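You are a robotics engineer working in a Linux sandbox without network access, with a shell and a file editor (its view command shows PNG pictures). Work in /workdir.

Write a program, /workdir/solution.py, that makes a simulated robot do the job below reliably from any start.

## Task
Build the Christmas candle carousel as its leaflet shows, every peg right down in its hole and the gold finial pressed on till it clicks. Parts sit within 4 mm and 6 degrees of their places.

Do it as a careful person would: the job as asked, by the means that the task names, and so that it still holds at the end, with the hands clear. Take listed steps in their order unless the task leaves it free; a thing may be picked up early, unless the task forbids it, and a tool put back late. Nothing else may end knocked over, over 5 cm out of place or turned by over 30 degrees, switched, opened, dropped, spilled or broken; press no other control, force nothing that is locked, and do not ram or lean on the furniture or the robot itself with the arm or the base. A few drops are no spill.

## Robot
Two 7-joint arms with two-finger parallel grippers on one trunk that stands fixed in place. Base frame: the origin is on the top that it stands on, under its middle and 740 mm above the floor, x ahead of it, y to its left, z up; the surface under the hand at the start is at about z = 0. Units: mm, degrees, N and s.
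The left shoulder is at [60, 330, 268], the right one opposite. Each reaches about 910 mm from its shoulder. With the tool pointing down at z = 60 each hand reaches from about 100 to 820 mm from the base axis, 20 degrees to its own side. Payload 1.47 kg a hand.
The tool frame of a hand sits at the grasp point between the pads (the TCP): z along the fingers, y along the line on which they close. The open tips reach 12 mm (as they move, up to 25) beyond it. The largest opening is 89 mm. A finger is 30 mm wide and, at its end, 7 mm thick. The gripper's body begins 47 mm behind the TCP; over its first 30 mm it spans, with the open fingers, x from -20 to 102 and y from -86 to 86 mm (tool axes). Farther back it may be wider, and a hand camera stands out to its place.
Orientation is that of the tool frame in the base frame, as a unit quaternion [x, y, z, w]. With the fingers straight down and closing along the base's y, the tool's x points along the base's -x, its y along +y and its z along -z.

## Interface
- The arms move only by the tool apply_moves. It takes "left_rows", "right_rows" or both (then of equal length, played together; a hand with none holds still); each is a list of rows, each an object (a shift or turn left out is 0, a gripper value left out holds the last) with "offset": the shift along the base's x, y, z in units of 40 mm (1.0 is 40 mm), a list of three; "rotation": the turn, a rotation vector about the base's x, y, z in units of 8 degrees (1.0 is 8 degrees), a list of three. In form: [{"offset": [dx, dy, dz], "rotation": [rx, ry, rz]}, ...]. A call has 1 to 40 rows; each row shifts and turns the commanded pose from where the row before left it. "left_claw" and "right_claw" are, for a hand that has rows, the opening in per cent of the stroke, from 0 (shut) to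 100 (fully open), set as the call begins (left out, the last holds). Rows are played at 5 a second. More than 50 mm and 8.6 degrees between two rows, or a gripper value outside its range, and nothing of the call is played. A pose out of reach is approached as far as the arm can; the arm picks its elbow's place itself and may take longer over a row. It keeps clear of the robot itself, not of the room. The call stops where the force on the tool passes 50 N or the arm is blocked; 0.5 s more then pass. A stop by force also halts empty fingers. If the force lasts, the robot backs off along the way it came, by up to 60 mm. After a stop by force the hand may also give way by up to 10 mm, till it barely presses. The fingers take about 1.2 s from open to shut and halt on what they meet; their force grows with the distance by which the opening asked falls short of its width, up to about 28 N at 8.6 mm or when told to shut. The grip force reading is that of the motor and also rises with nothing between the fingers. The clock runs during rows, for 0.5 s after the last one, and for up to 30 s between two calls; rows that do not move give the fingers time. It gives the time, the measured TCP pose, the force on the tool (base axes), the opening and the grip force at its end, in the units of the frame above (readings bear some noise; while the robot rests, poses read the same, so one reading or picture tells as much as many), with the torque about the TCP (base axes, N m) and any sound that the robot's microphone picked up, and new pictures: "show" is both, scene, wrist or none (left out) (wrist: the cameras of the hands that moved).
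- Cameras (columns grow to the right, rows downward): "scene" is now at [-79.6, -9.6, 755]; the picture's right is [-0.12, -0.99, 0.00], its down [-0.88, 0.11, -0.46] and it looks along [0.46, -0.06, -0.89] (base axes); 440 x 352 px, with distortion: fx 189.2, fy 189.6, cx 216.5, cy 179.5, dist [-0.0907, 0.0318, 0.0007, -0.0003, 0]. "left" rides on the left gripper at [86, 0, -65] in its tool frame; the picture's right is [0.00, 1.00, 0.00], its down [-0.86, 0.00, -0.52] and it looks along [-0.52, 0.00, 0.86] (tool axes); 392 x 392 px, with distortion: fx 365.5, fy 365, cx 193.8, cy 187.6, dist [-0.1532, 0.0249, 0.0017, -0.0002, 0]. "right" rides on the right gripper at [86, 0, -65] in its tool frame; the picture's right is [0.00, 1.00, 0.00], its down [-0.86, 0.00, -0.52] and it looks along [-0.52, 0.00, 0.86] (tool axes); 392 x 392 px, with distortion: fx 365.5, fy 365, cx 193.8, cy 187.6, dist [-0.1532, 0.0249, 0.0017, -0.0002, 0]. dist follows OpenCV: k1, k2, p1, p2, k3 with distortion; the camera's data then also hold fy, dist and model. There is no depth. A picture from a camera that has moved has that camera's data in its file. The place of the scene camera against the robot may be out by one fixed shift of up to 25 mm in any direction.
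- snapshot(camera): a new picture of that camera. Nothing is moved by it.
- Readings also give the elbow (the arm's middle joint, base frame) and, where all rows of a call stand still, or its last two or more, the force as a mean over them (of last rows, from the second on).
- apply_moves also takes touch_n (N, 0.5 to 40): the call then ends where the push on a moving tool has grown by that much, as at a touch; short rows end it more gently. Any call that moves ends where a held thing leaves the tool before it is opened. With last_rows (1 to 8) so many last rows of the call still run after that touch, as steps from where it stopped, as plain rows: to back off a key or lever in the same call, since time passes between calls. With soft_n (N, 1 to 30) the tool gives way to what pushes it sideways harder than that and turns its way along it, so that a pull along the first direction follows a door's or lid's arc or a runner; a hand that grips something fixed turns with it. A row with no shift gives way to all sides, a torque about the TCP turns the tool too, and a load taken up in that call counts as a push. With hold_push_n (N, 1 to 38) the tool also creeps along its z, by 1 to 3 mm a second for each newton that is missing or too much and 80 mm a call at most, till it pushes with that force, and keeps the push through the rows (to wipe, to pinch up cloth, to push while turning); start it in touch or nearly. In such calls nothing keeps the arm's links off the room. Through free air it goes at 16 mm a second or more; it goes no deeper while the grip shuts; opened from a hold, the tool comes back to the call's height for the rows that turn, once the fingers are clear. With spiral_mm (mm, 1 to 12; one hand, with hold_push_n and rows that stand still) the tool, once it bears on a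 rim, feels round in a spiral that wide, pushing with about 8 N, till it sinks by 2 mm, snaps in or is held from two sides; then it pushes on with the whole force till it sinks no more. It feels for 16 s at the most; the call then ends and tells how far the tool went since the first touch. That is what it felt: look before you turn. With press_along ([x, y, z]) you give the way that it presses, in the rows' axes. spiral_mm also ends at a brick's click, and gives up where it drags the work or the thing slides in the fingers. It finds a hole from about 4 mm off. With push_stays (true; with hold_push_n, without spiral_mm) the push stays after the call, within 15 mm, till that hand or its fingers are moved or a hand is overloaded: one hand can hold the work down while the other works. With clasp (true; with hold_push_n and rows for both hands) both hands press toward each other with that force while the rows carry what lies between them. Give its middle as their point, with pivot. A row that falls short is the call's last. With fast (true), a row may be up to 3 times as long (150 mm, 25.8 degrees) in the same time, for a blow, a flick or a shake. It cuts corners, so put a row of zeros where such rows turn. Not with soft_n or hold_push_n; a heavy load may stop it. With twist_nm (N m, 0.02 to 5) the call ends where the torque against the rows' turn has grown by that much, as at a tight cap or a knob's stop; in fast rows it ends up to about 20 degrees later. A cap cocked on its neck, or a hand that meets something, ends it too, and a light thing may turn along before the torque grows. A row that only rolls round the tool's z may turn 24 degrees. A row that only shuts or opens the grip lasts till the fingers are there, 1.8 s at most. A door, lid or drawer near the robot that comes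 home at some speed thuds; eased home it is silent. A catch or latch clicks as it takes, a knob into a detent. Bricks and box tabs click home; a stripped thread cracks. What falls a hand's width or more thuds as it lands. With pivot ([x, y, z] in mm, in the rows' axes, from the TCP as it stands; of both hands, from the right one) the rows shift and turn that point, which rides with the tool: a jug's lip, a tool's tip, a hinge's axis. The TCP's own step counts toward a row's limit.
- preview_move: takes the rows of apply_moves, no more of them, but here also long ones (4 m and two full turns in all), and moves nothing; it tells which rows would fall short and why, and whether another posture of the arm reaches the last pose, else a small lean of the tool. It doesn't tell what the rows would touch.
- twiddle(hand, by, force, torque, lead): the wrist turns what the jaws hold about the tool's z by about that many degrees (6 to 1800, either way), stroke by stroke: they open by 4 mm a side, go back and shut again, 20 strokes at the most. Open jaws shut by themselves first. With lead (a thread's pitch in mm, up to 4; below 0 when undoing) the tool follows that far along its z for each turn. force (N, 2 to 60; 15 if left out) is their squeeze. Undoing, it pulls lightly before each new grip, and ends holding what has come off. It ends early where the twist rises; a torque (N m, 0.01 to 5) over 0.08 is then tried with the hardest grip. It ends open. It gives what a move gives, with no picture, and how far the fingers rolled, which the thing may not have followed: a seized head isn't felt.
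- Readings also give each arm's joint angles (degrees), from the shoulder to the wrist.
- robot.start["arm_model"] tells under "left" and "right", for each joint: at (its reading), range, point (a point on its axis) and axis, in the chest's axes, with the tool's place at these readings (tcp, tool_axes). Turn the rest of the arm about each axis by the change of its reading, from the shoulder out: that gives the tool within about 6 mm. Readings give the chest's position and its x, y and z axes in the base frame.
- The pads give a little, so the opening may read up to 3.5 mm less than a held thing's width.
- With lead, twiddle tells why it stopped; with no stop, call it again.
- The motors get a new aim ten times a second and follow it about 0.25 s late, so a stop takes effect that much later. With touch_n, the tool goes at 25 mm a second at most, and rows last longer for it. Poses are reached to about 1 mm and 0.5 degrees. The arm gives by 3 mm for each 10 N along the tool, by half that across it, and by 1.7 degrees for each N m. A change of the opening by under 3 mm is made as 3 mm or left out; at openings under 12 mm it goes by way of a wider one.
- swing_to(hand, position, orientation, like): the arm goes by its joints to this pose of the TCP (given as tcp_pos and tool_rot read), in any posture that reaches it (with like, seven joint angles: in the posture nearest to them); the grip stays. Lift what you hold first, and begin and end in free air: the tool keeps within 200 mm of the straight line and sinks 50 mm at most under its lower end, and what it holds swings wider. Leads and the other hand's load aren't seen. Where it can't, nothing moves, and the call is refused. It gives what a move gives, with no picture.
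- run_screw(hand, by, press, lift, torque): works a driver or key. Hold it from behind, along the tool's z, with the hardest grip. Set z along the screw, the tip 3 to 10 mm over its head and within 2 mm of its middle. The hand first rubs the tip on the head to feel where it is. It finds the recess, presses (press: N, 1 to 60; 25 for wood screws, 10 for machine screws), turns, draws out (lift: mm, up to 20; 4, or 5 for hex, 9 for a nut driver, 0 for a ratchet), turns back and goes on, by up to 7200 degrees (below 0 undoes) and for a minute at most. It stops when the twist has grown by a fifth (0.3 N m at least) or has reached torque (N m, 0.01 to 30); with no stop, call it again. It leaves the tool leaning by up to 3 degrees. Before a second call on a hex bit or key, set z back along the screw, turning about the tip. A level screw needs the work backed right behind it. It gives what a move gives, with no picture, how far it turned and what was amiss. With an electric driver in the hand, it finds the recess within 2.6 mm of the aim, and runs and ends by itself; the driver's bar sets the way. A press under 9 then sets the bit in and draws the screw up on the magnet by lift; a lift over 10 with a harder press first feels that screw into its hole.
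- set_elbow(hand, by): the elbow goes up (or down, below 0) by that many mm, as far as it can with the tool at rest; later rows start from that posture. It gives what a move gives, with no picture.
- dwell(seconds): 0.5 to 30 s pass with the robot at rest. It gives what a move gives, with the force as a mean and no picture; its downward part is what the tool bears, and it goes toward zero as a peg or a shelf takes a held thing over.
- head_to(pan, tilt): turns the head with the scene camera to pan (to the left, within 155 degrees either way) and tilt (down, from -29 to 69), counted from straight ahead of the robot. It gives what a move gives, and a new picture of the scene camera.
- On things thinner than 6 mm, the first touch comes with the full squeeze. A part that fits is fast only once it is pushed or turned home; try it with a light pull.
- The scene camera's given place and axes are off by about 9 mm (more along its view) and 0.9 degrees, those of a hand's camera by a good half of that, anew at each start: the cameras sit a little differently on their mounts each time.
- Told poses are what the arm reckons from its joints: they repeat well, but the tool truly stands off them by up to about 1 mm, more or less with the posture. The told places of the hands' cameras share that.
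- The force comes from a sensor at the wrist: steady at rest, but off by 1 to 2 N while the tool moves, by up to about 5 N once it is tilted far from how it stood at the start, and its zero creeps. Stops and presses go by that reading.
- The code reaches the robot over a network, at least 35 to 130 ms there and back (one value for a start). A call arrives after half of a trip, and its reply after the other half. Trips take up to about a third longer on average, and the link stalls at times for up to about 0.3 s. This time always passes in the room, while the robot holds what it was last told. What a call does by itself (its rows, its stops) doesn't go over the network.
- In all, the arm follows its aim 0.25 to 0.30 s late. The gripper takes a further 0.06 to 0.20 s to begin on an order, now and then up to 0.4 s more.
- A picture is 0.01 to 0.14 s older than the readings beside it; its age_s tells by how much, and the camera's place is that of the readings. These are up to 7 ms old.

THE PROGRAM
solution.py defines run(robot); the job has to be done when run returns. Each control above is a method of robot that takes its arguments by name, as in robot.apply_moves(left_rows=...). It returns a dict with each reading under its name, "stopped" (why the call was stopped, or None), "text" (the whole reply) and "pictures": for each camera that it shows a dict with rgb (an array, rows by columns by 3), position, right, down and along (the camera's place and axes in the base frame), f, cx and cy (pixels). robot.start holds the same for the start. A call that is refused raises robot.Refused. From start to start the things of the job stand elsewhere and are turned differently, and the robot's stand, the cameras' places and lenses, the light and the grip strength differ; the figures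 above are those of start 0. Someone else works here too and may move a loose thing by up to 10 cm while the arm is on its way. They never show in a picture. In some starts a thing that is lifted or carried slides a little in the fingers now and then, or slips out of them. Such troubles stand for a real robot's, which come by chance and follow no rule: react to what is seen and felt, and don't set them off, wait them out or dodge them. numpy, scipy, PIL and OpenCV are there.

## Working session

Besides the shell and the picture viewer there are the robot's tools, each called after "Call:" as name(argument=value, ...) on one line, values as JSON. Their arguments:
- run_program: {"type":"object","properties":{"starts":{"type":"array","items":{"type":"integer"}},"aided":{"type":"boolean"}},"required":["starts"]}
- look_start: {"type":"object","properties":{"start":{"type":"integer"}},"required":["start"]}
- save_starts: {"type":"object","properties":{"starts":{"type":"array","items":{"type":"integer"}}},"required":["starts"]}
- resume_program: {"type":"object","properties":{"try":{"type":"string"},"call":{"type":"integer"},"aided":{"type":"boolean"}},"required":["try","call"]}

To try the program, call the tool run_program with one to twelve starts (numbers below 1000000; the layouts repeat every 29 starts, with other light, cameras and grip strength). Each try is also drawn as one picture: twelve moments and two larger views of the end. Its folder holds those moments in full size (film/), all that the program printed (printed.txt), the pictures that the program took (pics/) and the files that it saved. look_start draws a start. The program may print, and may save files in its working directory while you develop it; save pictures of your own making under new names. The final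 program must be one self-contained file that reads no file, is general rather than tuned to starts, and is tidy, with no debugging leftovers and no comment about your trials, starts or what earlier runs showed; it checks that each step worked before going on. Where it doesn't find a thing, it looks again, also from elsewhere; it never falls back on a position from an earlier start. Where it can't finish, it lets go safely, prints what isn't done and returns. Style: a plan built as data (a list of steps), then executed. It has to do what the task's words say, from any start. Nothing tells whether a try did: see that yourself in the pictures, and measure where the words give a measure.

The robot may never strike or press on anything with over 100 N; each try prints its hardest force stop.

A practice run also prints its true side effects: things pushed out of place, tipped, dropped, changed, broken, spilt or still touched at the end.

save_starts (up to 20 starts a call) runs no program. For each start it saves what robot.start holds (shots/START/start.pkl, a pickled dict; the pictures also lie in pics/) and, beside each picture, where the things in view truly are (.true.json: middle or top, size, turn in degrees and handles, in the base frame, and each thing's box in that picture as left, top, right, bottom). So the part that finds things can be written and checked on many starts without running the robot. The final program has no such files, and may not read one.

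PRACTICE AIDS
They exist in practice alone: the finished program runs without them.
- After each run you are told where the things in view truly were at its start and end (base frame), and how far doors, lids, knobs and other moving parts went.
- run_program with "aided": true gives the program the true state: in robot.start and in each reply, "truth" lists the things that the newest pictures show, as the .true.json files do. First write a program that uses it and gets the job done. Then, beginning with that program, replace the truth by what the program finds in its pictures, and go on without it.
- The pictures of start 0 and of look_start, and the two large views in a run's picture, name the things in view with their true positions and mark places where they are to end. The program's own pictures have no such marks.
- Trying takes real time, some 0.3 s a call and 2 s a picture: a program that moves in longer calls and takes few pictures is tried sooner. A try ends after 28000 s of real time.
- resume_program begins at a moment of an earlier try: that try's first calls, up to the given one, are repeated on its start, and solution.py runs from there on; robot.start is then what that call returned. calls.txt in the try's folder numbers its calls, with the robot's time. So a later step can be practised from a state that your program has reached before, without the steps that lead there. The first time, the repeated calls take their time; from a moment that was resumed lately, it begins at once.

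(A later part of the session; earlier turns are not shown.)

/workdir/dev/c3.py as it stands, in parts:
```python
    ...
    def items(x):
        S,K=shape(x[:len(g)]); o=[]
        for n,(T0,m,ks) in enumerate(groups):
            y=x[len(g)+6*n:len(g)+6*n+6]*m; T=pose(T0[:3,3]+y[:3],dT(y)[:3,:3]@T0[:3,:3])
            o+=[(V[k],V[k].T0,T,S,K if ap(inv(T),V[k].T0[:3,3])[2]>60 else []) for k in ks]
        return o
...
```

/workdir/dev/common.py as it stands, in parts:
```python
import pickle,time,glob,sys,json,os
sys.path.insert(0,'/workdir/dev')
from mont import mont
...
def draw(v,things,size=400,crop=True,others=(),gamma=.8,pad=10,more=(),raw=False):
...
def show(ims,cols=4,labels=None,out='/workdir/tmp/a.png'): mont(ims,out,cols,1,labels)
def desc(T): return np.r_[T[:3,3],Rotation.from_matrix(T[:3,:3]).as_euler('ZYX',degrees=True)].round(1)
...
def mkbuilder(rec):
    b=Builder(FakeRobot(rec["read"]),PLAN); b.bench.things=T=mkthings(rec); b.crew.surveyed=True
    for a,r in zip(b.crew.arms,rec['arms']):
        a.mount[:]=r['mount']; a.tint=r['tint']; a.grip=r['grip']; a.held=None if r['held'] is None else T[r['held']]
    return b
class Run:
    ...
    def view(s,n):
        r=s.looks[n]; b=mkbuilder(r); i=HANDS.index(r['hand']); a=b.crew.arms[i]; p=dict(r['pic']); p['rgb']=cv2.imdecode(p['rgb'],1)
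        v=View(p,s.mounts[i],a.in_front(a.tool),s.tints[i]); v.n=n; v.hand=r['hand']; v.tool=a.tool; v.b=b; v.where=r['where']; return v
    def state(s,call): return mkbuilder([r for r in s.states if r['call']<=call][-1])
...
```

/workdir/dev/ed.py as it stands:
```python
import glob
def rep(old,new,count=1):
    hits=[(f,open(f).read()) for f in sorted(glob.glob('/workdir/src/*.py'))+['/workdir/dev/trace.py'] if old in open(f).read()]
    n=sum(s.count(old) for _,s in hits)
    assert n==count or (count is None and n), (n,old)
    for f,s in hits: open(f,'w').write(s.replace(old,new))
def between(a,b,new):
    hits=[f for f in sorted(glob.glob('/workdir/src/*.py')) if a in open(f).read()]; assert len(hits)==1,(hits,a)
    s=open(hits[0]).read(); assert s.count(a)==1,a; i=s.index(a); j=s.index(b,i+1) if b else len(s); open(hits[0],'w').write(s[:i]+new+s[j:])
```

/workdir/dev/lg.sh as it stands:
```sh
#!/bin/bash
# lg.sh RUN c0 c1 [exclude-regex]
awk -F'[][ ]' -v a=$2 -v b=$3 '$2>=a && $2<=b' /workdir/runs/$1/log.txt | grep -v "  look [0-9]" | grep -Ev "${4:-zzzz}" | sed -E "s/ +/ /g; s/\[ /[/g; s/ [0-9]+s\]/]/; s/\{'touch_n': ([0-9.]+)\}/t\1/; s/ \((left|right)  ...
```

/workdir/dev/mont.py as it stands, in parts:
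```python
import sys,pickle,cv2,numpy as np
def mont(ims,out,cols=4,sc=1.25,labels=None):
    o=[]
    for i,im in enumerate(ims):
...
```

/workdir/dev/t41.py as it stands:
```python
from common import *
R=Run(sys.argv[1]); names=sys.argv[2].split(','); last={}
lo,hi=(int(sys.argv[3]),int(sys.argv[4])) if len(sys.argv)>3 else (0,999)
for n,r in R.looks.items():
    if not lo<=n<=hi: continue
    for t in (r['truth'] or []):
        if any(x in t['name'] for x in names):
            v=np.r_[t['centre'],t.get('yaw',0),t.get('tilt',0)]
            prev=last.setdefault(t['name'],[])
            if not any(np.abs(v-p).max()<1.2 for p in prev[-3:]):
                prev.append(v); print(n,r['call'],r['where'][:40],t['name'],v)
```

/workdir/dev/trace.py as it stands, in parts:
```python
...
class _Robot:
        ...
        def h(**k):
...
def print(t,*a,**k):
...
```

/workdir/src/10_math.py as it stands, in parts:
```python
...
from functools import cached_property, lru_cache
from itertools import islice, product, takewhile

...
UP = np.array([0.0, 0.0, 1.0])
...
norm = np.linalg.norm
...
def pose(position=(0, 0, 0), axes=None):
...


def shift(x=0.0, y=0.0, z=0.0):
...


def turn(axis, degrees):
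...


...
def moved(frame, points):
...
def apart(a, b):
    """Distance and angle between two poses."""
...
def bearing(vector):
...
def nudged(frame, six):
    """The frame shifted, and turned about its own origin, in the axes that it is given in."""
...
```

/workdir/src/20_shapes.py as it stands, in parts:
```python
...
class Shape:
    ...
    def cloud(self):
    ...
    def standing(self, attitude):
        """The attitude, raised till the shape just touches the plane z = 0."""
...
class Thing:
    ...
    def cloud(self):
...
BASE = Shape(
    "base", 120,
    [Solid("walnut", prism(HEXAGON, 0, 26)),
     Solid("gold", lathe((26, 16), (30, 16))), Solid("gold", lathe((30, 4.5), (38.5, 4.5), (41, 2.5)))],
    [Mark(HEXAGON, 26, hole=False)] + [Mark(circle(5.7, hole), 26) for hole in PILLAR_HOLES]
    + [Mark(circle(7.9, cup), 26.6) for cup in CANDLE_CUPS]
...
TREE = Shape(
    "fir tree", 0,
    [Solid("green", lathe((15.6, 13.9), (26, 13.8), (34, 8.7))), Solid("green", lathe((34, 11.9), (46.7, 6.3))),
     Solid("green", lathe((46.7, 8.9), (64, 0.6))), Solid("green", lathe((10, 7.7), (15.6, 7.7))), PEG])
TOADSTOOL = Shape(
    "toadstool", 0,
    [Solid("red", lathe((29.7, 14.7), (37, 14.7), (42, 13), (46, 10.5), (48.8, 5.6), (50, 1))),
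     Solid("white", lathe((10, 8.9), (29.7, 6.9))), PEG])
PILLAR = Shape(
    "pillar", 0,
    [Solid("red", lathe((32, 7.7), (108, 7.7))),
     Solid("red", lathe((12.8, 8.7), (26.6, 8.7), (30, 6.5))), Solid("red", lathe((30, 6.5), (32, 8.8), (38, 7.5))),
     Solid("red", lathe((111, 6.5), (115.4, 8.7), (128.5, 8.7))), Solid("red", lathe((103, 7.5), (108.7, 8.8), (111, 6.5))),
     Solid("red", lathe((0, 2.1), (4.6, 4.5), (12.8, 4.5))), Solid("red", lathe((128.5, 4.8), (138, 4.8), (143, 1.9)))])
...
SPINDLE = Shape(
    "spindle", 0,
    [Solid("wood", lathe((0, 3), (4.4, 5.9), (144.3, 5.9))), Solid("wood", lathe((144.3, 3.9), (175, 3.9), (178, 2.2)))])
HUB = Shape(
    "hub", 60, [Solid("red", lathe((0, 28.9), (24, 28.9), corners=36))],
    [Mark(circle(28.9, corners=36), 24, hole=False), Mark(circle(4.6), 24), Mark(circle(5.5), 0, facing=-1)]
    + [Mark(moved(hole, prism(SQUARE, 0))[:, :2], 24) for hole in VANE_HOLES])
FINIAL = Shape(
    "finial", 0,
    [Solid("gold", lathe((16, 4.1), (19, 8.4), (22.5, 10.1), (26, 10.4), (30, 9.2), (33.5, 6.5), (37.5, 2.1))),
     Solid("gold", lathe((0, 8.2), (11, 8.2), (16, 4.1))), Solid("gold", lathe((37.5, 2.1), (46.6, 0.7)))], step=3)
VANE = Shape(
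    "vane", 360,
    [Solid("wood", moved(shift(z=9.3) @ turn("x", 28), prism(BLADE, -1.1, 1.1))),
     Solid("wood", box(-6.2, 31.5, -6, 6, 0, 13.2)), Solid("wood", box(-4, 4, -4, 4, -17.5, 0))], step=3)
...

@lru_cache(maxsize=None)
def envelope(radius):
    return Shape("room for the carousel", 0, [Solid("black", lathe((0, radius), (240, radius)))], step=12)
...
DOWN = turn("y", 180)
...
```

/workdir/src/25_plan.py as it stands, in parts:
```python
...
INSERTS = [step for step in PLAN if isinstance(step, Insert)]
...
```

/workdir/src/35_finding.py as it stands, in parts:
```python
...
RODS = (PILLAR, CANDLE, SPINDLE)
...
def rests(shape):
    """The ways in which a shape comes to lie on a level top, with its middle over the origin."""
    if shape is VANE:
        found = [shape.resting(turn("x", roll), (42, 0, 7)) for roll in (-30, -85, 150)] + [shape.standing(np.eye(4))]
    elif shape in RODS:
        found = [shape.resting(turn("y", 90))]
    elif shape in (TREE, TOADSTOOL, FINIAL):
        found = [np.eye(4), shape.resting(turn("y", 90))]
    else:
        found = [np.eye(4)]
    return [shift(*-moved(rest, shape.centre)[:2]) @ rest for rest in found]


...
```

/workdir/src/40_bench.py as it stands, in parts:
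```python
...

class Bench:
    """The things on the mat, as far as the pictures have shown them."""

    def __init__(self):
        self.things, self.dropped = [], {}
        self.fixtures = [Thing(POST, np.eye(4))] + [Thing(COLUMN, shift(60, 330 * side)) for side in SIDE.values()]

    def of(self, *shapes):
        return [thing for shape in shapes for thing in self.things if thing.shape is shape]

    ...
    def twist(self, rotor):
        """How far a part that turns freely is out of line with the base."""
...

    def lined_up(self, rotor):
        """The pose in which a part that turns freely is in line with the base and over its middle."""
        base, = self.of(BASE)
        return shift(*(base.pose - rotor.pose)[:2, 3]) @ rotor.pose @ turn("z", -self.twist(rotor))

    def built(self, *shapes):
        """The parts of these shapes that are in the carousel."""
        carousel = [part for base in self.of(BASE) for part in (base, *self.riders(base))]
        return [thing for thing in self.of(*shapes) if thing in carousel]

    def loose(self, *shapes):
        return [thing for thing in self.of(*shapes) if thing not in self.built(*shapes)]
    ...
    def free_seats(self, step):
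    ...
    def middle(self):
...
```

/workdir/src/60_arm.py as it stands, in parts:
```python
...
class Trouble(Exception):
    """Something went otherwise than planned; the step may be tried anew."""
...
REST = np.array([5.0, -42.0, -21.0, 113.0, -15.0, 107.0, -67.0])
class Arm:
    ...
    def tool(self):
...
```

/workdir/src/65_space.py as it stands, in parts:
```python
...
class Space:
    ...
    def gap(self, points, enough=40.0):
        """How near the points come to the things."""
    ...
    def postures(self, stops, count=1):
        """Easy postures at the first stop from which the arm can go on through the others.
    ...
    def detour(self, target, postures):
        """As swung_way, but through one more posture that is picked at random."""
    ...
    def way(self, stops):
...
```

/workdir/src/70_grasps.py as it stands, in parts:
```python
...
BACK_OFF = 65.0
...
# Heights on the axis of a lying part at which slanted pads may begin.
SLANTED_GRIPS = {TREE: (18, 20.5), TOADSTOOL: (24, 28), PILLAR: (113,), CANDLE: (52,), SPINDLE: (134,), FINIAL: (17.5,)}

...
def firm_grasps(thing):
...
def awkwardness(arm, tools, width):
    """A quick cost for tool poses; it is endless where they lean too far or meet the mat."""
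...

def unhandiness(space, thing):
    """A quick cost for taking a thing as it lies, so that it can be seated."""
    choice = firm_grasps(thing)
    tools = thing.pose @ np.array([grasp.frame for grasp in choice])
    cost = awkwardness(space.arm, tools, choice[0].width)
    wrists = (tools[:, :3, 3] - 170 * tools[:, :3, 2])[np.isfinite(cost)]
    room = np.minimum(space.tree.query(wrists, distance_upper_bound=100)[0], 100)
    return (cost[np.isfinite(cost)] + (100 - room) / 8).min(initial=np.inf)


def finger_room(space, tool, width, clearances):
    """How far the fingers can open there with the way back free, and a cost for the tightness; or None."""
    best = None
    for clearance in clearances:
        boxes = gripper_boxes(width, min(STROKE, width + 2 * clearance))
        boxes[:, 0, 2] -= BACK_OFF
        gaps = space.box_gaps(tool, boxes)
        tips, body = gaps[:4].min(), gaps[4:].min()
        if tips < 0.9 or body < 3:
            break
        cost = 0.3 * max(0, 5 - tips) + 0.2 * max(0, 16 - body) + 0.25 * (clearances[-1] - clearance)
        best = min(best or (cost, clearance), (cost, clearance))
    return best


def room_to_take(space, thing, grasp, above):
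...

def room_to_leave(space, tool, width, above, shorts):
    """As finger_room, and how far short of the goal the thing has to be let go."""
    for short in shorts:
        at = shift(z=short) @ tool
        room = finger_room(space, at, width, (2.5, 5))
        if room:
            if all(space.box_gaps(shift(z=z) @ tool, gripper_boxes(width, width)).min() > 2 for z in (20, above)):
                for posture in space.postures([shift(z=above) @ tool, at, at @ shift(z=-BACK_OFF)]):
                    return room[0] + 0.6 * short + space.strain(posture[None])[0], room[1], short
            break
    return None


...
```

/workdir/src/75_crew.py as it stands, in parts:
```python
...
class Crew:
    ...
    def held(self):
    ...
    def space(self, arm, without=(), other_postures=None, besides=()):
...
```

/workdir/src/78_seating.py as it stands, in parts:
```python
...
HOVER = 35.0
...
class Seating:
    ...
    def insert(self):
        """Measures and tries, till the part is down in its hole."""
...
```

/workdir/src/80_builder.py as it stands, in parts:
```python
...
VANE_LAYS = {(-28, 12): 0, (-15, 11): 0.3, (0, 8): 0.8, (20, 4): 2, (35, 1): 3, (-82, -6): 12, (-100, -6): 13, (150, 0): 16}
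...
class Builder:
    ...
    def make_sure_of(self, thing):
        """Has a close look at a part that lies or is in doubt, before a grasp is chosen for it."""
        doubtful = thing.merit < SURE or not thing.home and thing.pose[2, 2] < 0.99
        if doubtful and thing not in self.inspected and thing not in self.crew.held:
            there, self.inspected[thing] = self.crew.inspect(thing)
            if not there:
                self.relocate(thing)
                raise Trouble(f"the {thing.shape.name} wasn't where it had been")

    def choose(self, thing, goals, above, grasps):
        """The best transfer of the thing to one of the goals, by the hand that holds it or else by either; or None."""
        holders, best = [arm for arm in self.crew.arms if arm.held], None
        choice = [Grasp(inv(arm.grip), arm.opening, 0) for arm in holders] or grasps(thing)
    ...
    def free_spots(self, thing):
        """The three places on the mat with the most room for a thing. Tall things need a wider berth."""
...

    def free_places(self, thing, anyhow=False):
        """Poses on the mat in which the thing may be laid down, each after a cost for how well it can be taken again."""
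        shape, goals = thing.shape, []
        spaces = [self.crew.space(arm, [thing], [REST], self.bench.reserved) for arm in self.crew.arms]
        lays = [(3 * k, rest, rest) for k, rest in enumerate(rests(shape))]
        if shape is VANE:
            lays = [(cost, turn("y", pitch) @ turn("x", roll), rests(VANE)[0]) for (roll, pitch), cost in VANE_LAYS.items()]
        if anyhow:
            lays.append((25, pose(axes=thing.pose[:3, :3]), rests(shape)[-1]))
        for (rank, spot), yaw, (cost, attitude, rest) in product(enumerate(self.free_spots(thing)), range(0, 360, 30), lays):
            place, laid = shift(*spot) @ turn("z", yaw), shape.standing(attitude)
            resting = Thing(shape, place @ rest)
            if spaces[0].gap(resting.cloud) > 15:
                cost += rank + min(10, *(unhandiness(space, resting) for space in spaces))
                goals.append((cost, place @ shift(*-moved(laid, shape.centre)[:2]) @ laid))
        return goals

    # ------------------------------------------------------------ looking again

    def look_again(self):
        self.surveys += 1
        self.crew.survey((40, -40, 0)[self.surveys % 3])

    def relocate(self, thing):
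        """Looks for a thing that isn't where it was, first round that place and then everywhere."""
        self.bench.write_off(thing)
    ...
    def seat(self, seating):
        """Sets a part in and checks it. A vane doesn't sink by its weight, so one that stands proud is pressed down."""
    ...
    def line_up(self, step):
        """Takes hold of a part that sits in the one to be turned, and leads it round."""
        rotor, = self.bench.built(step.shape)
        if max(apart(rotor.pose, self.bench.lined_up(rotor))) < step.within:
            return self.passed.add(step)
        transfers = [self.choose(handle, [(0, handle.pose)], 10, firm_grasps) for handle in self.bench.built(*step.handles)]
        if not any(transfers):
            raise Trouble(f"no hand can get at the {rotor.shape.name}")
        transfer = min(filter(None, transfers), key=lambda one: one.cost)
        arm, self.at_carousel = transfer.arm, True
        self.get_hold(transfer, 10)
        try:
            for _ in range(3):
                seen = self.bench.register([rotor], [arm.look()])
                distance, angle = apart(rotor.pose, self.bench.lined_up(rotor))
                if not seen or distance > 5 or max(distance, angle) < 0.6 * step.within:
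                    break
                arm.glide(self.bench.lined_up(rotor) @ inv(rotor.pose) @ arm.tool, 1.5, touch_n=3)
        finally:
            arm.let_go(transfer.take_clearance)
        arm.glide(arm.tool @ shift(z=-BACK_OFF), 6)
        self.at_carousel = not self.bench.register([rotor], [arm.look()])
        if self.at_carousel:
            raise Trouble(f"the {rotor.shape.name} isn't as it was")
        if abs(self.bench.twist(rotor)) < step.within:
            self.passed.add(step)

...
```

```bash
cd /workdir && W=200 dev/lg.sh 024_start74 266 283 "\. .*look|gauge"; python3 dev/t41.py 024_start74 pillar,base 56 63
```

```text
[266] . take/glide r [321.1 -284. 153.3] F [-0.1 -0.3 -0.9] w 17.2 
[267] . take/glide r [320.4 -284.2 182.1] F [0.1 -0.3 -0.9] w 17.2 
[268] . approach/go/travel/swing r [412.4 -124.2 187.8] F [0.1 -0.2 -1.1] w 17.2 
[269] refit base [59] 0.86 d [0.3 -0.2 0.3 -0. 0.2 0. ] -> [335.1 -131.8 -0. 34.8 0. 0. ]
[269] measure pillar [59] True 0.87 dgrip [0. -0.7 -1. 0.2 -0. 0. ]
[270] . seat/lower_to/glide r [412.3 -125. 162.8] F [0.1 -0.3 -0.5] w 17.2 t4 
[270] at [-0.3 1. 24.1 0.2 -0.1 -0.2] t4
[275] refit base [60, 61] 0.83 d [-0.2 -0.2 -0.5 -0. 0.1 0.1] -> [334.8 -132. -0.5 34.9 0.1 0. ]
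[275] measure pillar [60, 61] True 0.83 dgrip [-0.8 0.4 1.4 -0.1 0.7 0. ]
[276] . seat/lower_to/glide r [414.7 -126. 157.4] F [0. -0.4 -0.5] w 17.2 t4 
[276] at [-1.2 -0.9 17.9 -0. 0.3 0.1] t4
[277] . seat/push_in/settle r [415. -125. 155.] F [-0.3 -0.6 -0.5] w 17.2 
[277] at [0.2 -0.1 15.5 -0.1 -0.1 0.2] {}
[278] . seat/push_in/glide r [414.6 -124.8 146.6] F [0. -0.6 -0.7] w 17.2 t2.5 
[278] at [-0.2 0.1 7.1 -0.1 -0.1 0.2] t2.5
[279] . seat/push_in/glide r [415.8 -124.8 138.7] F [-0.1 -0.6 0. ] w 17.2 t3 STOP row 6
[279] at [-0.1 0.1 -0.8 -0.2 0.3 -0.3] touch t3
[280] . seat/release/let_go/set_opening r [415.7 -124.9 138.6] F [0. -0.4 -0.4] w 26.8 {'right_claw': 30.56179775280899} 
[281] . seat/release/glide r [416.7 -125.4 204.2] F [0. -0.4 -0.6] w 26.8 
[283] refit base [62, 63] 0.79 d [4.6 2.1 0.1 0. -0. -3.1] -> [339.4 -130. -0.4 31.8 0.1 0. ]
[283] refit pillar [62, 63] 0.84 d [-0.4 -0.2 -0.2 0. 0. -0. ] -> [417. -127.7 12.1 31.8 0.1 0. ]
[283] SEATED pillar [-0.5, 0.0, -0.2, 0.0, 0.0, -0.0] 0.84
[283] === advance setting 3 x pillar on the base real 862 cpu 140 mem 269
[283] choose pillar [390. -283.9 7.3 1.4 0.2 0.1] firm-direct 1.2 s -> ('right', 'cost', 0.9, 'grasp', [0.0, -0.0, 127.0, -0.0, 0.0, 180.0], 'take', [-178.6, -0.2, -0.1], 'leave', [302.8, -198.7, 139.
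56 254 seat/looks_right/look carousel base [ 335. -132.   21.  -85.    0.]
56 254 seat/looks_right/look turned pillar [291. -67.  84. -86.   0.]
56 254 seat/looks_right/look turned pillar [ 320. -284.   79.  -90.    0.]
56 254 seat/looks_right/look turned pillar [ 390. -284.   79.  -90.    0.]
59 269 approach/look turned pillar [ 412. -125.  133.  -86.    0.]
60 271 seat/insert/post_onlooker turned pillar [291. -67.  84. -86.   0.]
60 271 seat/insert/post_onlooker turned pillar [ 412. -125.  108.  -86.    0.]
60 271 seat/insert/post_onlooker turned pillar [ 390. -284.   79.  -90.    0.]
62 282 seat/looks_right/look carousel base [ 339. -130.   21.  -89.    0.]
62 282 seat/looks_right/look turned pillar [298. -63.  84.  20.   0.]
62 282 seat/looks_right/look turned pillar [ 417. -128.   84.  149.    0.]
```

```bash
cd /workdir && cat > tmp/p19.py <<'E'
import sys; sys.path.insert(0,'/workdir/dev')
from ed import *
rep('from itertools import islice, product, takewhile','from itertools import cycle, islice, product, takewhile')
between('    def lined_up(self, rotor):','    def built(self','''    def lined_up(self, rotor):
        """The pose in which a part that turns freely is in line with the base and over its middle.

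        The hub gets there as the spindle sways about its foot.
        """
        base, = self.of(BASE)
        aside = (base.pose - rotor.pose)[:3, 3] * (1, 1, 0)
        sway = np.degrees(np.cross(UP, aside) / apart(rotor.pose, rotor.home.pose)[0]) * (rotor.shape is HUB)
        return nudged(rotor.pose @ turn("z", -self.twist(rotor)), np.r_[aside, sway])

''')
rep('''                if not seen or distance > 5 or max(distance, angle) < 0.6 * step.within:''','''                if not seen or distance > 20 or max(distance, angle) < 0.6 * step.within:''')
rep('''        if abs(self.bench.twist(rotor)) < step.within:
''','''        if abs(self.bench.twist(rotor)) < step.within and apart(rotor.pose, self.bench.lined_up(rotor))[0] < 3.5:
''')
rep('''                raise Trouble(f"the {thing.shape.name} wasn't where it had been")

    def choose(''','''                raise Trouble(f"the {thing.shape.name} wasn't where it had been")
        if thing.lying and not thing.shape.period and thing not in self.crew.held:
            thing.pose = levelled(thing)

    def choose(''')
rep('''class Bench:
''','''def levelled(thing):
    """The pose of a round thing that lies, with its y axis level and no part of it in the mat."""
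    return shift(z=max(0, -thing.cloud[:, 2].min())) @ thing.pose @ turn("z", bearing(thing.pose[2]))


class Bench:
''')
E
python3 tmp/p19.py; grep -n -A6 "^def nudged\|^def bearing" src/10_math.py; cd dev; cat > t42.py <<'E'
from common import *
def plan(b,t,kind=firm_grasps):
    step=[s for s in INSERTS if s.shape is t.shape][0]; parent,=b.bench.built(step.parent)
    seats=[(0,parent.pose@seat@turn('z',spin)) for seat in b.bench.free_seats(step) for spin in range(0,360,15)]
    return b.choose(t,seats,step.entry+HOVER,kind)
if sys.argv[1]=='a':
  R=Run('024_start62'); b=mkbuilder([r for r in R.states if r['call']==625][0]); L,Rr=b.crew.arms
  t=b.bench.loose(PILLAR)[0]; t.pose=levelled(t)
  for k in range(4):
    tr=plan(b,t); arm=tr.arm; tool=t.pose@tr.grasp.frame; arm.tried.append(tool)
    stops=[tool@shift(z=-BACK_OFF),tool,shift(z=48)@tool]; sp=b.crew.space(arm); t0=time.process_time()
    print(arm.hand,tr.cost,sp.way(stops) is not None, sp.detour(stops[0],sp.postures(stops,2)) is not None,time.process_time()-t0,flush=True)
else:
  for name in ('024_start71','024_start65'):
    R=Run(name)
    for r in R.states:
        b=mkbuilder(r); T=[t for t in b.bench.loose(SPINDLE) if t.lying and t not in b.crew.held]
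        if T:
            t=T[0]; t.pose=levelled(t); tr=plan(b,t); print(r['call'],desc(t.pose),tr and (tr.arm.hand,round(tr.cost,1),desc(tr.grasp.frame)),[round(unhandiness(b.crew.space(a,[t],[REST]),t),1) for a in b.crew.arms],flush=True)
E
(python3 t42.py a > /tmp/a.txt 2>&1 &) ; python3 t42.py b; sleep 20; cat /tmp/a.txt
```

```text
82:def bearing(vector):
83-    return np.degrees(np.arctan2(vector[1], vector[0]))
84-
85-
86-def polar(radius, degrees):
87-    return radius * np.array([np.cos(np.radians(degrees)), np.sin(np.radians(degrees))])
88-
--
103:def nudged(frame, six):
104-    """The frame shifted, and turned about its own origin, in the axes that it is given in."""
105-    return pose(frame[:3, 3] + six[:3], motion(six)[:3, :3] @ frame[:3, :3])
503 [ 482.6 -224.9    6.9  -91.3  -89.9   -0. ] None [np.float64(3.6), np.float64(4.0)]
553 [ 391.3 -516.6    6.1 -179.3  -89.8   -0. ] None [np.float64(inf), np.float64(3.3)]
573 [ 402.7 -563.1    5.9 -149.6  -89.8   -0. ] None [np.float64(inf), np.float64(1.7)]
596 [ 569.9 -518.9    5.9    0.4  -90.     0. ] ('right', np.float64(7.7), array([ 22.7,  -0. , 148.5,  -0. ,  35. , 180. ])) [np.float64(inf), np.float64(1.2)]
617 [ 568.4 -519.2    6.4 -179.7  -89.9 -180. ] ('right', np.float64(7.6), array([ 22.7,  -0. , 148.5,  -0. ,  35. , 180. ])) [np.float64(inf), np.float64(1.2)]
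639 [ 525.6 -597.     5.9  -59.7  -89.9   -0. ] ('right', np.float64(7.1), array([ 22.7,  -0. , 148.5,  -0. ,  35. , 180. ])) [np.float64(3.8), np.float64(1.1)]
662 [ 484.2 -429.4    5.8   89.8  -90.     0. ] None [np.float64(inf), np.float64(2.0)]
681 [ 483.5 -430.8    6.1  -89.9  -90.   180. ] None [np.float64(inf), np.float64(2.2)]
701 [ 421.1 -440.4    5.9   60.2  -89.9   -0. ] None [np.float64(inf), np.float64(1.0)]
720 [ 387.1 -445.2    6.9 -119.5  -89.6  180. ] None [np.float64(inf), np.float64(1.0)]
741 [ 416.6 -474.5    6.2 -149.6  -89.9  180. ] ('right', np.float64(7.3), array([ 22.7,  -0. , 148.5,  -0. ,  35. , 180. ])) [np.float64(inf), np.float64(1.2)]
750 [ 416.4 -474.     5.9 -149.7  -90.   180. ] ('right', np.float64(7.3), array([ 22.7,  -0. , 148.5,  -0. ,  35. , 180. ])) [np.float64(inf), np.float64(1.2)]
777 [ 393.5 -596.4    5.9 -120.   -89.9    0. ] ('right', np.float64(7.2), array([ 22.7,  -0. , 148.5,  -0. ,  35. , 180. ])) [np.float64(inf), np.float64(1.1)]
796 [ 397.5 -597.     6.  -119.4  -89.8    0. ] ('right', np.float64(7.1), array([ 22.7,  -0. , 148.5,  -0. ,  35. , 180. ])) [np.float64(inf), np.float64(1.1)]
815 [ 261.3 -563.9    6.  -149.9  -89.9   -0. ] ('right', np.float64(7.5), array([ 22.7,  -0. , 148.5,  -0. ,  35. , 180. ])) [np.float64(inf), np.float64(1.1)]
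835 [ 261.8 -564.9    5.9 -149.6  -89.9    0. ] ('right', np.float64(7.4), array([ 22.7,  -0. , 148.5,  -0. ,  35. , 180. ])) [np.float64(inf), np.float64(1.0)]
479 [ 418.9 -324.6   35.1    4.6  -80.1  180. ] None [np.float64(inf), np.float64(10.3)]
506 [ 385.5 -595.6    6.   120.5  -89.9 -180. ] None [np.float64(3.0), np.float64(2.0)]
525 [ 276.5 -597.5    5.9 -119.3  -89.9   -0. ] ('right', np.float64(7.7), array([ 22.7,  -0. , 148.5,  -0. ,  35. , 180. ])) [np.float64(inf), np.float64(1.0)]
544 [ 243.8 -566.     5.8 -149.3  -89.8   -0. ] ('right', np.float64(7.4), array([ 22.7,  -0. , 148.5,  -0. ,  35. , 180. ])) [np.float64(inf), np.float64(1.0)]
564 [ 242.7 -476.7    5.8  150.5  -89.9   -0. ] ('right', np.float64(11.1), array([ 22.7,  -0. , 148.5,  -0. ,  35. , 180. ])) [np.float64(inf), np.float64(1.3)]
583 [ 275.5 -443.9    6.   120.4  -89.9    0. ] None [np.float64(inf), np.float64(1.2)]
614 [ 362.5 -441.7    6.4 -119.3  -89.8 -180. ] None [np.float64(inf), np.float64(1.0)]
634 [ 396.8 -474.8    6.3 -149.7  -89.8 -180. ] ('right', np.float64(7.3), array([ 22.7,  -0. , 148.5,  -0. ,  35. , 180. ])) [np.float64(inf), np.float64(1.2)]
655 [ 409.1 -519.3    6.2 -179.9  -89.9 -180. ] None [np.float64(inf), np.float64(1.8)]
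675 [ 220.2 -430.8    6.   -89.6  -89.9  180. ] None [np.float64(inf), np.float64(1.0)]
694 [ 215.6 -430.4    5.9  -89.7  -90.   180. ] None [np.float64(inf), np.float64(1.0)]
714 [ 296.3 -472.9    7.  -149.4  -89.9  180. ] ('right', np.float64(7.2), array([ 22.7,  -0. , 148.5,  -0. ,  35. , 180. ])) [np.float64(inf), np.float64(1.3)]
741 [ 308.9 -513.4    6.5 -179.5  -89.7 -180. ] None [np.float64(inf), np.float64(1.9)]
763 [ 220.3 -609.1    5.9  -89.9  -89.8    0. ] None [np.float64(3.3), np.float64(2.9)]
789 [ 320.2 -429.4    6.   -89.8  -89.9 -180. ] None [np.float64(inf), np.float64(1.1)]
809 [ 318.9 -431.6    5.9  -89.4  -90.   180. ] None [np.float64(inf), np.float64(1.1)]
right 10.181135624546727 False False 9.709374681999998
left 11.040861338534473 True True 11.90959573
```

```bash
cd /workdir && sed -i 's/SPINDLE: (134,), FINIAL/SPINDLE: (134, 138), FINIAL/' src/70_grasps.py && cat /tmp/a.txt; cd dev; python3 t42.py b | cut -c1-140 | sed 's/np.float64//g; s/  */ /g'
```

```text
right 10.181135624546727 False False 9.709374681999998
left 11.040861338534473 True True 11.90959573
right 13.881135624546728 False False 10.927385643999997
503 [ 482.6 -224.9 6.9 -91.3 -89.9 -0. ] None [(3.6), (4.0)]
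553 [ 391.3 -516.6 6.1 -179.3 -89.8 -0. ] None [(inf), (3.3)]
573 [ 402.7 -563.1 5.9 -149.6 -89.8 -0. ] None [(inf), (1.7)]
596 [ 569.9 -518.9 5.9 0.4 -90. 0. ] ('right', (7.7), array([ 22.7, -0. , 148.5, -0. , 35. , 180. ])) [(in
617 [ 568.4 -519.2 6.4 -179.7 -89.9 -180. ] ('right', (7.6), array([ 22.7, -0. , 148.5, -0. , 35. , 180. ])) [(in
639 [ 525.6 -597. 5.9 -59.7 -89.9 -0. ] ('right', (7.1), array([ 22.7, -0. , 148.5, -0. , 35. , 180. ])) [(3.
662 [ 484.2 -429.4 5.8 89.8 -90. 0. ] None [(inf), (2.0)]
681 [ 483.5 -430.8 6.1 -89.9 -90. 180. ] None [(inf), (2.2)]
701 [ 421.1 -440.4 5.9 60.2 -89.9 -0. ] None [(inf), (1.0)]
720 [ 387.1 -445.2 6.9 -119.5 -89.6 180. ] None [(inf), (1.0)]
741 [ 416.6 -474.5 6.2 -149.6 -89.9 180. ] ('right', (7.3), array([ 22.7, -0. , 148.5, -0. , 35. , 180. ])) [(in
750 [ 416.4 -474. 5.9 -149.7 -90. 180. ] ('right', (7.3), array([ 22.7, -0. , 148.5, -0. , 35. , 180. ])) [(in
777 [ 393.5 -596.4 5.9 -120. -89.9 0. ] ('right', (7.2), array([ 22.7, -0. , 148.5, -0. , 35. , 180. ])) [(in
796 [ 397.5 -597. 6. -119.4 -89.8 0. ] ('right', (7.1), array([ 22.7, -0. , 148.5, -0. , 35. , 180. ])) [(in
815 [ 261.3 -563.9 6. -149.9 -89.9 -0. ] ('right', (7.5), array([ 22.7, -0. , 148.5, -0. , 35. , 180. ])) [(in
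835 [ 261.8 -564.9 5.9 -149.6 -89.9 0. ] ('right', (7.4), array([ 22.7, -0. , 148.5, -0. , 35. , 180. ])) [(in
479 [ 418.9 -324.6 35.1 4.6 -80.1 180. ] None [(inf), (10.3)]
506 [ 385.5 -595.6 6. 120.5 -89.9 -180. ] None [(2.9), (2.0)]
525 [ 276.5 -597.5 5.9 -119.3 -89.9 -0. ] ('right', (7.7), array([ 22.7, -0. , 148.5, -0. , 35. , 180. ])) [(in
544 [ 243.8 -566. 5.8 -149.3 -89.8 -0. ] ('right', (7.4), array([ 22.7, -0. , 148.5, -0. , 35. , 180. ])) [(in
564 [ 242.7 -476.7 5.8 150.5 -89.9 -0. ] ('right', (11.1), array([ 22.7, -0. , 148.5, -0. , 35. , 180. ])) [(i
583 [ 275.5 -443.9 6. 120.4 -89.9 0. ] None [(inf), (1.2)]
614 [ 362.5 -441.7 6.4 -119.3 -89.8 -180. ] None [(inf), (1.0)]
634 [ 396.8 -474.8 6.3 -149.7 -89.8 -180. ] ('right', (7.3), array([ 22.7, -0. , 148.5, -0. , 35. , 180. ])) [(in
655 [ 409.1 -519.3 6.2 -179.9 -89.9 -180. ] ('right', (15.5), array([ 24.2, -0. , 149. , -0. , 45. , 180. ])) [(i
675 [ 220.2 -430.8 6. -89.6 -89.9 180. ] None [(inf), (1.0)]
694 [ 215.6 -430.4 5.9 -89.7 -90. 180. ] None [(inf), (1.0)]
714 [ 296.3 -472.9 7. -149.4 -89.9 180. ] ('right', (7.2), array([ 22.7, -0. , 148.5, -0. , 35. , 180. ])) [(in
741 [ 308.9 -513.4 6.5 -179.5 -89.7 -180. ] ('right', (15.4), array([ 24.2, -0. , 149. , -0. , 45. , 180. ])) [(i
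763 [ 220.3 -609.1 5.9 -89.9 -89.8 0. ] None [(3.3), (2.9)]
789 [ 320.2 -429.4 6. -89.8 -89.9 -180. ] None [(inf), (1.1)]
809 [ 318.9 -431.6 5.9 -89.4 -90. 180. ] None [(inf), (1.1)]
```

```bash
cd /workdir/dev; cat > t43.py <<'E'
from common import *
R=Run('024_start71')
for call in (662,701,720):
    b=R.state(call); t=b.bench.loose(SPINDLE)[0]; t.pose=levelled(t); arm=b.crew.arms[1]; sp=b.crew.space(arm,[t],[REST])
    step=[s for s in INSERTS if s.shape is t.shape][0]; parent,=b.bench.built(step.parent)
    for g in firm_grasps(t):
        tool=t.pose@g.frame; aw=awkwardness(arm,tool,g.width)
        if np.isfinite(aw):
            ok=[spin for spin in range(0,360,15) if np.isfinite(awkwardness(arm,parent.pose@step.seats[0]@turn('z',spin)@g.frame,12)) and room_to_leave(sp,parent.pose@step.seats[0]@turn('z',spin)@g.frame,12,156,(0,))]
            fr=[spin for spin in range(0,360,15) if finger_room(sp,parent.pose@step.seats[0]@turn('z',spin)@g.frame,12,(2.5,5))]
            print(call,desc(g.frame),round(float(aw),1),finger_room(sp,tool,12,(2.5,5,9)),len(sp.postures([tool@shift(z=-65),tool])),room_to_take(sp,t,g,156) is not None,len(fr),len(ok))
E
python3 t43.py | sed 's/np.float64//g; s/  */ /g'
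```

```text
662 [ 24.8 -0. 141.9 -0. 55. 180. ] 1.6 ((1.13244507346919), 9) 0 False 0 0
662 [ 24.8 -0. 145.9 -0. 55. 180. ] 1.6 ((1.1316896213396588), 9) 0 False 0 0
662 [ 24.2 -0. 145. -0. 45. 180. ] 2.4 ((2.7622520796601386), 9) 0 False 0 0
662 [ 24.2 -0. 149. -0. 45. 180. ] 2.4 ((3.509369385428037), 9) 0 False 24 20
662 [ 22.7 -0. 148.5 -0. 35. 180. ] 3.4 None 0 False 24 22
662 [ 22.7 -0. 152.5 -0. 35. 180. ] 3.4 None 0 False 24 22
662 [ 24.8 0. 141.9 180. -55. 180. ] 1.6 ((2.0113681872129288), 9) 0 False 0 0
662 [ 24.8 0. 145.9 180. -55. 180. ] 1.6 ((2.6659343705145737), 9) 0 False 0 0
701 [ 24.8 -0. 141.9 -0. 55. 180. ] 1.0 ((1.099305149936304), 9) 0 False 0 0
701 [ 24.8 -0. 145.9 -0. 55. 180. ] 1.0 ((1.0977228118623261), 9) 0 False 0 0
701 [ 24.2 -0. 145. -0. 45. 180. ] 1.7 ((1.1001011829348342), 9) 0 False 0 0
701 [ 24.2 -0. 149. -0. 45. 180. ] 1.7 ((1.2591546984472008), 9) 0 False 24 20
701 [ 22.7 -0. 148.5 -0. 35. 180. ] 2.5 None 0 False 24 22
701 [ 22.7 -0. 152.5 -0. 35. 180. ] 2.5 None 0 False 24 22
701 [ 24.8 0. 141.9 180. -55. 180. ] 1.0 ((1.0993051499363093), 9) 0 False 0 0
701 [ 24.8 0. 145.9 180. -55. 180. ] 1.0 ((1.0977228118623314), 9) 0 False 0 0
720 [ 24.8 -0. 141.9 -0. 55. 180. ] 1.0 ((1.145805989922368), 9) 0 False 0 0
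720 [ 24.8 -0. 145.9 -0. 55. 180. ] 1.0 ((1.1545734390161215), 9) 0 False 0 0
720 [ 24.2 -0. 145. -0. 45. 180. ] 1.7 ((2.33953814300781), 9) 0 False 0 0
720 [ 24.2 -0. 149. -0. 45. 180. ] 1.7 ((2.681162250845051), 9) 0 False 24 20
720 [ 22.7 -0. 148.5 -0. 35. 180. ] 2.5 None 0 False 24 22
720 [ 22.7 -0. 152.5 -0. 35. 180. ] 2.6 None 0 False 24 22
720 [ 24.8 0. 141.9 180. -55. 180. ] 1.0 ((1.1458059899223711), 9) 0 False 0 0
720 [ 24.8 0. 145.9 180. -55. 180. ] 1.0 ((1.1545734390161246), 9) 0 False 0 0
```

```bash
cd /workdir/dev; cat > t43.py <<'E'
from common import *
R=Run('024_start71'); b=R.state(662); t=b.bench.loose(SPINDLE)[0]; arm=b.crew.arms[1]; sp=b.crew.space(arm,[t],[REST]); print(b.bench.middle)
for p in ((250,-480),(400,-450),(500,-520),(500,-330),(200,-100)):
    out=bearing(np.array(p)-arm.shoulder[:2])
    for tilt in (35,45,55):
        t0=time.process_time()
        print(p,tilt,[''.join(str(len(sp.postures([T@shift(z=-65),T]))) for h in range(-180,180,15) for T in [shift(*p,25)@turn('z',out+h)@turn('y',-tilt)@DOWN@turn('z',f)]) for f in (0,180)],round((time.process_time()-t0)/48,3))
E
python3 t43.py
```

```text
-124.39513197367532
(250, -480) 35 ['111111111000000011111111', '111111111000000011111111'] 0.021
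(250, -480) 45 ['111111111000000111110011', '111111111000000111110011'] 0.02
(250, -480) 55 ['111111110000000111100001', '111111110000000011100001'] 0.019
(400, -450) 35 ['111111111111111111111111', '111111111111111111111111'] 0.027
(400, -450) 45 ['111111111111011111111111', '111111111111011111111111'] 0.024
(400, -450) 55 ['100111110010001111100111', '100111110010001111100111'] 0.021
(500, -520) 35 ['000011111111111111100111', '000011111111111111100111'] 0.026
(500, -520) 45 ['000001111111111111000000', '000001111111111111000000'] 0.026
(500, -520) 55 ['000000111111111110000000', '000000111111111110000000'] 0.023
(500, -330) 35 ['000111111111111111111100', '000111111111111111111100'] 0.029
(500, -330) 45 ['000000110011111111111000', '000000110011111111111000'] 0.028
(500, -330) 55 ['000000100001111111111000', '000000100001111111111000'] 0.023
(200, -100) 35 ['001111111100000000000000', '001111111100000000000000'] 0.021
(200, -100) 45 ['011110001100000000000000', '011110001100000000000000'] 0.019
(200, -100) 55 ['011100001000000000000000', '011100001000000000000000'] 0.018
```

```bash
cd /workdir && cat > tmp/p20.py <<'E'
import sys; sys.path.insert(0,'/workdir/dev')
from ed import *
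between('def unhandiness(space, thing):','def finger_room(','')
rep('''def room_to_leave(''','''def unhandiness(space, thing):
    """A cost for taking a thing as it lies, so that it can be seated."""
    choice = firm_grasps(thing)
    tools = thing.pose @ np.array([grasp.frame for grasp in choice])
    wrist_room = np.minimum(space.tree.query(tools[:, :3, 3] - 170 * tools[:, :3, 2], distance_upper_bound=100)[0], 100)
    costs = awkwardness(space.arm, tools, choice[0].width) + (100 - wrist_room) / 8
    return next((costs[k] for k in np.argsort(costs)[:4] if costs[k] < 10 and room_to_take(space, thing, choice[k], 50)), 10)


def room_to_leave(''')
between('    def free_places(self','    # ------------------------------------------------------------ looking again','''    def free_places(self, thing, anyhow=False):
        """Poses on the mat in which the thing may be laid down, each after a cost for how well it can be taken again."""
        shape, goals, retaking = thing.shape, [], {}
        spaces = [self.crew.space(arm, [thing], [REST], self.bench.reserved) for arm in self.crew.arms]
        lays = [(3 * rest, attitude, rest) for rest, attitude in enumerate(rests(shape))]
        if shape is VANE:
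            lays = [(cost, turn("y", pitch) @ turn("x", roll), 0) for (roll, pitch), cost in VANE_LAYS.items()]
        if anyhow:
            lays.append((25, pose(axes=thing.pose[:3, :3]), -1))
        for (rank, spot), yaw, (cost, attitude, rest) in product(enumerate(self.free_spots(thing)), range(0, 360, 30), lays):
            place, laid = shift(*spot) @ turn("z", yaw), shape.standing(attitude)
            resting = Thing(shape, place @ rests(shape)[rest])
            if spaces[0].gap(resting.cloud) > 15:
                if (rank, yaw, rest) not in retaking:
                    retaking[rank, yaw, rest] = min(unhandiness(space, resting) for space in spaces)
                goals.append((cost + rank + retaking[rank, yaw, rest], place @ shift(*-moved(laid, shape.centre)[:2]) @ laid))
        return goals

''')
rep('''    elif shape in RODS:
        found = [shape.resting(turn("y", 90))]
    elif shape in (TREE, TOADSTOOL, FINIAL):
        found = [np.eye(4), shape.resting(turn("y", 90))]
''','''    elif not shape.period:
        found = [np.eye(4)] * (shape not in RODS) + [levelled(Thing(shape, shape.resting(turn("y", 90))))]
''')
between('def levelled(thing):','class Bench:','')
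rep('''@lru_cache(maxsize=None)
def rests(shape):''','''def levelled(thing):
    """The pose of a round thing that lies, with its y axis level and no part of it in the mat."""
    frame = thing.pose @ turn("z", bearing(thing.pose[2]))
    return shift(z=max(0, -moved(frame, thing.shape.points)[:, 2].min())) @ frame


@lru_cache(maxsize=None)
def rests(shape):''')
E
python3 tmp/p20.py; grep -n "= Shape(" src/20_shapes.py | cut -c1-70; cd dev; cat > t43.py <<'E'
from common import *
def plan(b,t,kind=firm_grasps):
    step=[s for s in INSERTS if s.shape is t.shape][0]; parent,=b.bench.built(step.parent)
    seats=[(0,parent.pose@seat@turn('z',spin)) for seat in b.bench.free_seats(step) for spin in range(0,360,15)]
    return b.choose(t,seats,step.entry+HOVER,kind)
for name,call in (('024_start71',553),('024_start71',662),('024_start65',675),('024_start65',763)):
    b=Run(name).state(call); t=b.bench.loose(SPINDLE)[0]; t.pose=levelled(t); t0=time.process_time(); G=b.free_places(t); t1=time.process_time()-t0
    tr=b.choose(t,G,55,turning_grasps); t.pose=tr.goal; t2=plan(b,t); print(call,round(t1,1),tr.cost,desc(tr.goal),t2 and t2.cost)
for s in (VANE,HUB,FINIAL):
    t0=time.process_time(); G=b.free_places(b.bench.loose(s)[0]); print(s.name,time.process_time()-t0,np.sort([c for c,_ in G])[:8])
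E
python3 t43.py
```

```text
147:BASE = Shape(
154:TURNTABLE = Shape(
159:TREE = Shape(
163:TOADSTOOL = Shape(
167:PILLAR = Shape(
173:CANDLE = Shape("candle", 0, [Solid("white", lathe((0, 5), (2.5, 7)
174:CROWN = Shape(
180:SPINDLE = Shape(
183:HUB = Shape(
187:FINIAL = Shape(
191:VANE = Shape(
197:LEAFLET = Shape(
200:POST = Shape(
206:COLUMN = Shape(
211:BEYOND = Shape("what lies beyond the mat", 360, [Solid("black", bo
553 4.9 3.0231791060755637 [ 480.  -609.     5.9  -90.   -90.     0. ] 6.728899723896386
662 2.4 2.9415364830679023 [ 557.1 -475.5    5.9   30.   -90.     0. ] 6.871278816693348
675 1.6 3.8604056787677283 [ 275.5 -442.9    5.9  120.   -90.     0. ] None
763 1.6 7.326312486095342 [ 242.9 -564.5    5.9 -150.   -90.     0. ] 7.518412390608856
vane 2.890838115000001 [0.7  0.73 0.74 0.82 0.86 0.94 1.   1.03]
hub 4.757407920000002 [0.29 0.29 0.29 0.29 0.29 0.29 0.29 0.29]
finial 6.7686315680000035 [0.24 0.24 0.24 0.24 0.24 0.24 0.24 0.24]<sys>:0: UserWarning: Gimbal lock detected. Setting third angle to zero since it is not possible to uniquely determine all angles.
```

```bash
cd /workdir/dev; cat > t43.py <<'E'
from common import *
R=Run('024_start73'); ims=[]; lab=[]
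for n in range(172,181):
    r=R.looks[n]; v=R.view(n); h=v.b.crew.held[0]
    tv=[t for t in (r['truth'] or []) if 'vane' in t['name'] and norm(np.array(t['centre'])-h.centre)<70]
    print(n,r['call'],desc(h.pose),h.centre,[(t['centre'],t['yaw'],t['tilt']) for t in tv])
    if n>172: ims.append(draw(v,[h],300,pad=40)); lab.append(str(n))
show(ims,4,lab)
E
python3 t43.py; W=170 ./lg.sh 024_start73 839 851 "\. .*look|measure"
```

```text
172 814 [339.9   2.  331.5  -2.3   2.2  80.9] [386.63  -1.68 329.99] []
173 827 [ 366.  -184.1  266.9  -29.4   -2.5   -0.7] [ 406.73 -207.05  270.85] []
174 831 [ 365.9 -184.   267.1  -29.7   -2.4   -0.6] [ 406.57 -207.11  270.9 ] []
175 833 [ 366.6 -184.2  243.9  -29.7   -2.1    0.3] [ 407.28 -207.46  247.52] []
176 835 [ 366.6 -184.2  243.9  -29.7   -2.1    0.3] [ 407.28 -207.46  247.52] []
177 837 [ 359.3 -180.   237.2  -29.3   -5.4   -0.3] [ 399.88 -202.73  243.5 ] []
178 838 [ 359.3 -180.   237.2  -29.3   -5.4   -0.3] [ 399.88 -202.73  243.5 ] []
179 840 [ 355.4 -177.6  238.1  -29.5   -7.    -0. ] [ 395.75 -200.44  245.65] []
180 841 [ 355.4 -177.6  238.1  -29.5   -7.    -0. ] [ 395.75 -200.44  245.65] []
[839] . seat/lower_to/glide r [365.8 -185.9 269.2] F [-1.2 0.3 1.3] w 12.0 t4 
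[839] at [-2.1 1.8 22.4 -0. -0.2 -0.1] t4
[841] refit hub [179, 180] 0.63 d [0.2 -0.4 -0.1 0.5 0.2 0. ] -> [342.2 -171.2 189.2 30.6 -3.5 -5.3]
[841] gauge vane [179, 180] True 0.53 dgrip [-1.3 0.7 1.8 -0.3 -1.5 -0.3]
[842] . seat/lower_to/glide r [365.6 -188.6 270. ] F [-1.3 0.2 1.2] w 12.0 t4 
[842] at [-2.5 0.4 21.9 0. 0.1 0.2] t4
[843] . seat/push_in/settle r [365.7 -188.2 268. ] F [-0.9 0.1 1.3] w 12.0 
[844] . seat/push_in/settle r [366.2 -187.7 267.8] F [-1.4 0.2 1.3] w 12.0 
[845] . seat/push_in/settle r [366.2 -187.7 267.9] F [-1.3 0.3 1.1] w 12.0 
[845] at [-1.9 1.3 19.8 -0.1 0.1 0.3] {}
[846] . seat/push_in/glide r [366.5 -189. 259. ] F [-1. 0.1 1.5] w 12.0 t2.5 
[846] at [-1.4 0.4 11. 0.4 0. -0.3] t2.5
[847] . seat/push_in/glide r [368.6 -188.8 247. ] F [-1.2 0.2 2.3] w 12.0 t3 STOP row 8
[847] at [0.7 0.2 -1.1 -0.1 -0.2 0.2] touch t3
[848] . seat/release/let_go/set_opening r [368.6 -188.8 246.9] F [-1. 0.3 1.2] w 22.1 {'right_claw': 24.719101123595507} 
[849] . seat/release/glide r [376.9 -196.1 310.4] F [-1.1 0.3 1.1] w 22.1 
[851] refit hub [181, 182] 0.65 d [-0.8 -0.8 -0. 0.9 0.9 -0. ] -> [341.4 -172. 189.1 30.6 -3.2 -4.1]
[851] refit vane [181, 182] 0.86 d [0.4 0. -1.6 -0.2 -1.2 -0.5] -> [357.8 -181.4 213.9 -30.1 -4.3 1.1]
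[851] SEATED vane [0.2, 0.2, -1.6, 0.4, -1.2, -0.5] 0.86 yaw 2.0 parent yaw 2.6
[851] === advance lining up the hub real 2155 cpu 340 mem 265
[851] twist hub 2.6 [-9.7 6. ]
[851] choose finial [339.3 -171.1 213. 30.6 -3.2 -4.1] firm-direct 8.6 s -> ('right', 'cost', 2.8, 'grasp', [-0.0, 0.0, 40.0, 150.0, 0.0, 180.0], 'take', [0.5, -4.8, -2.0
```

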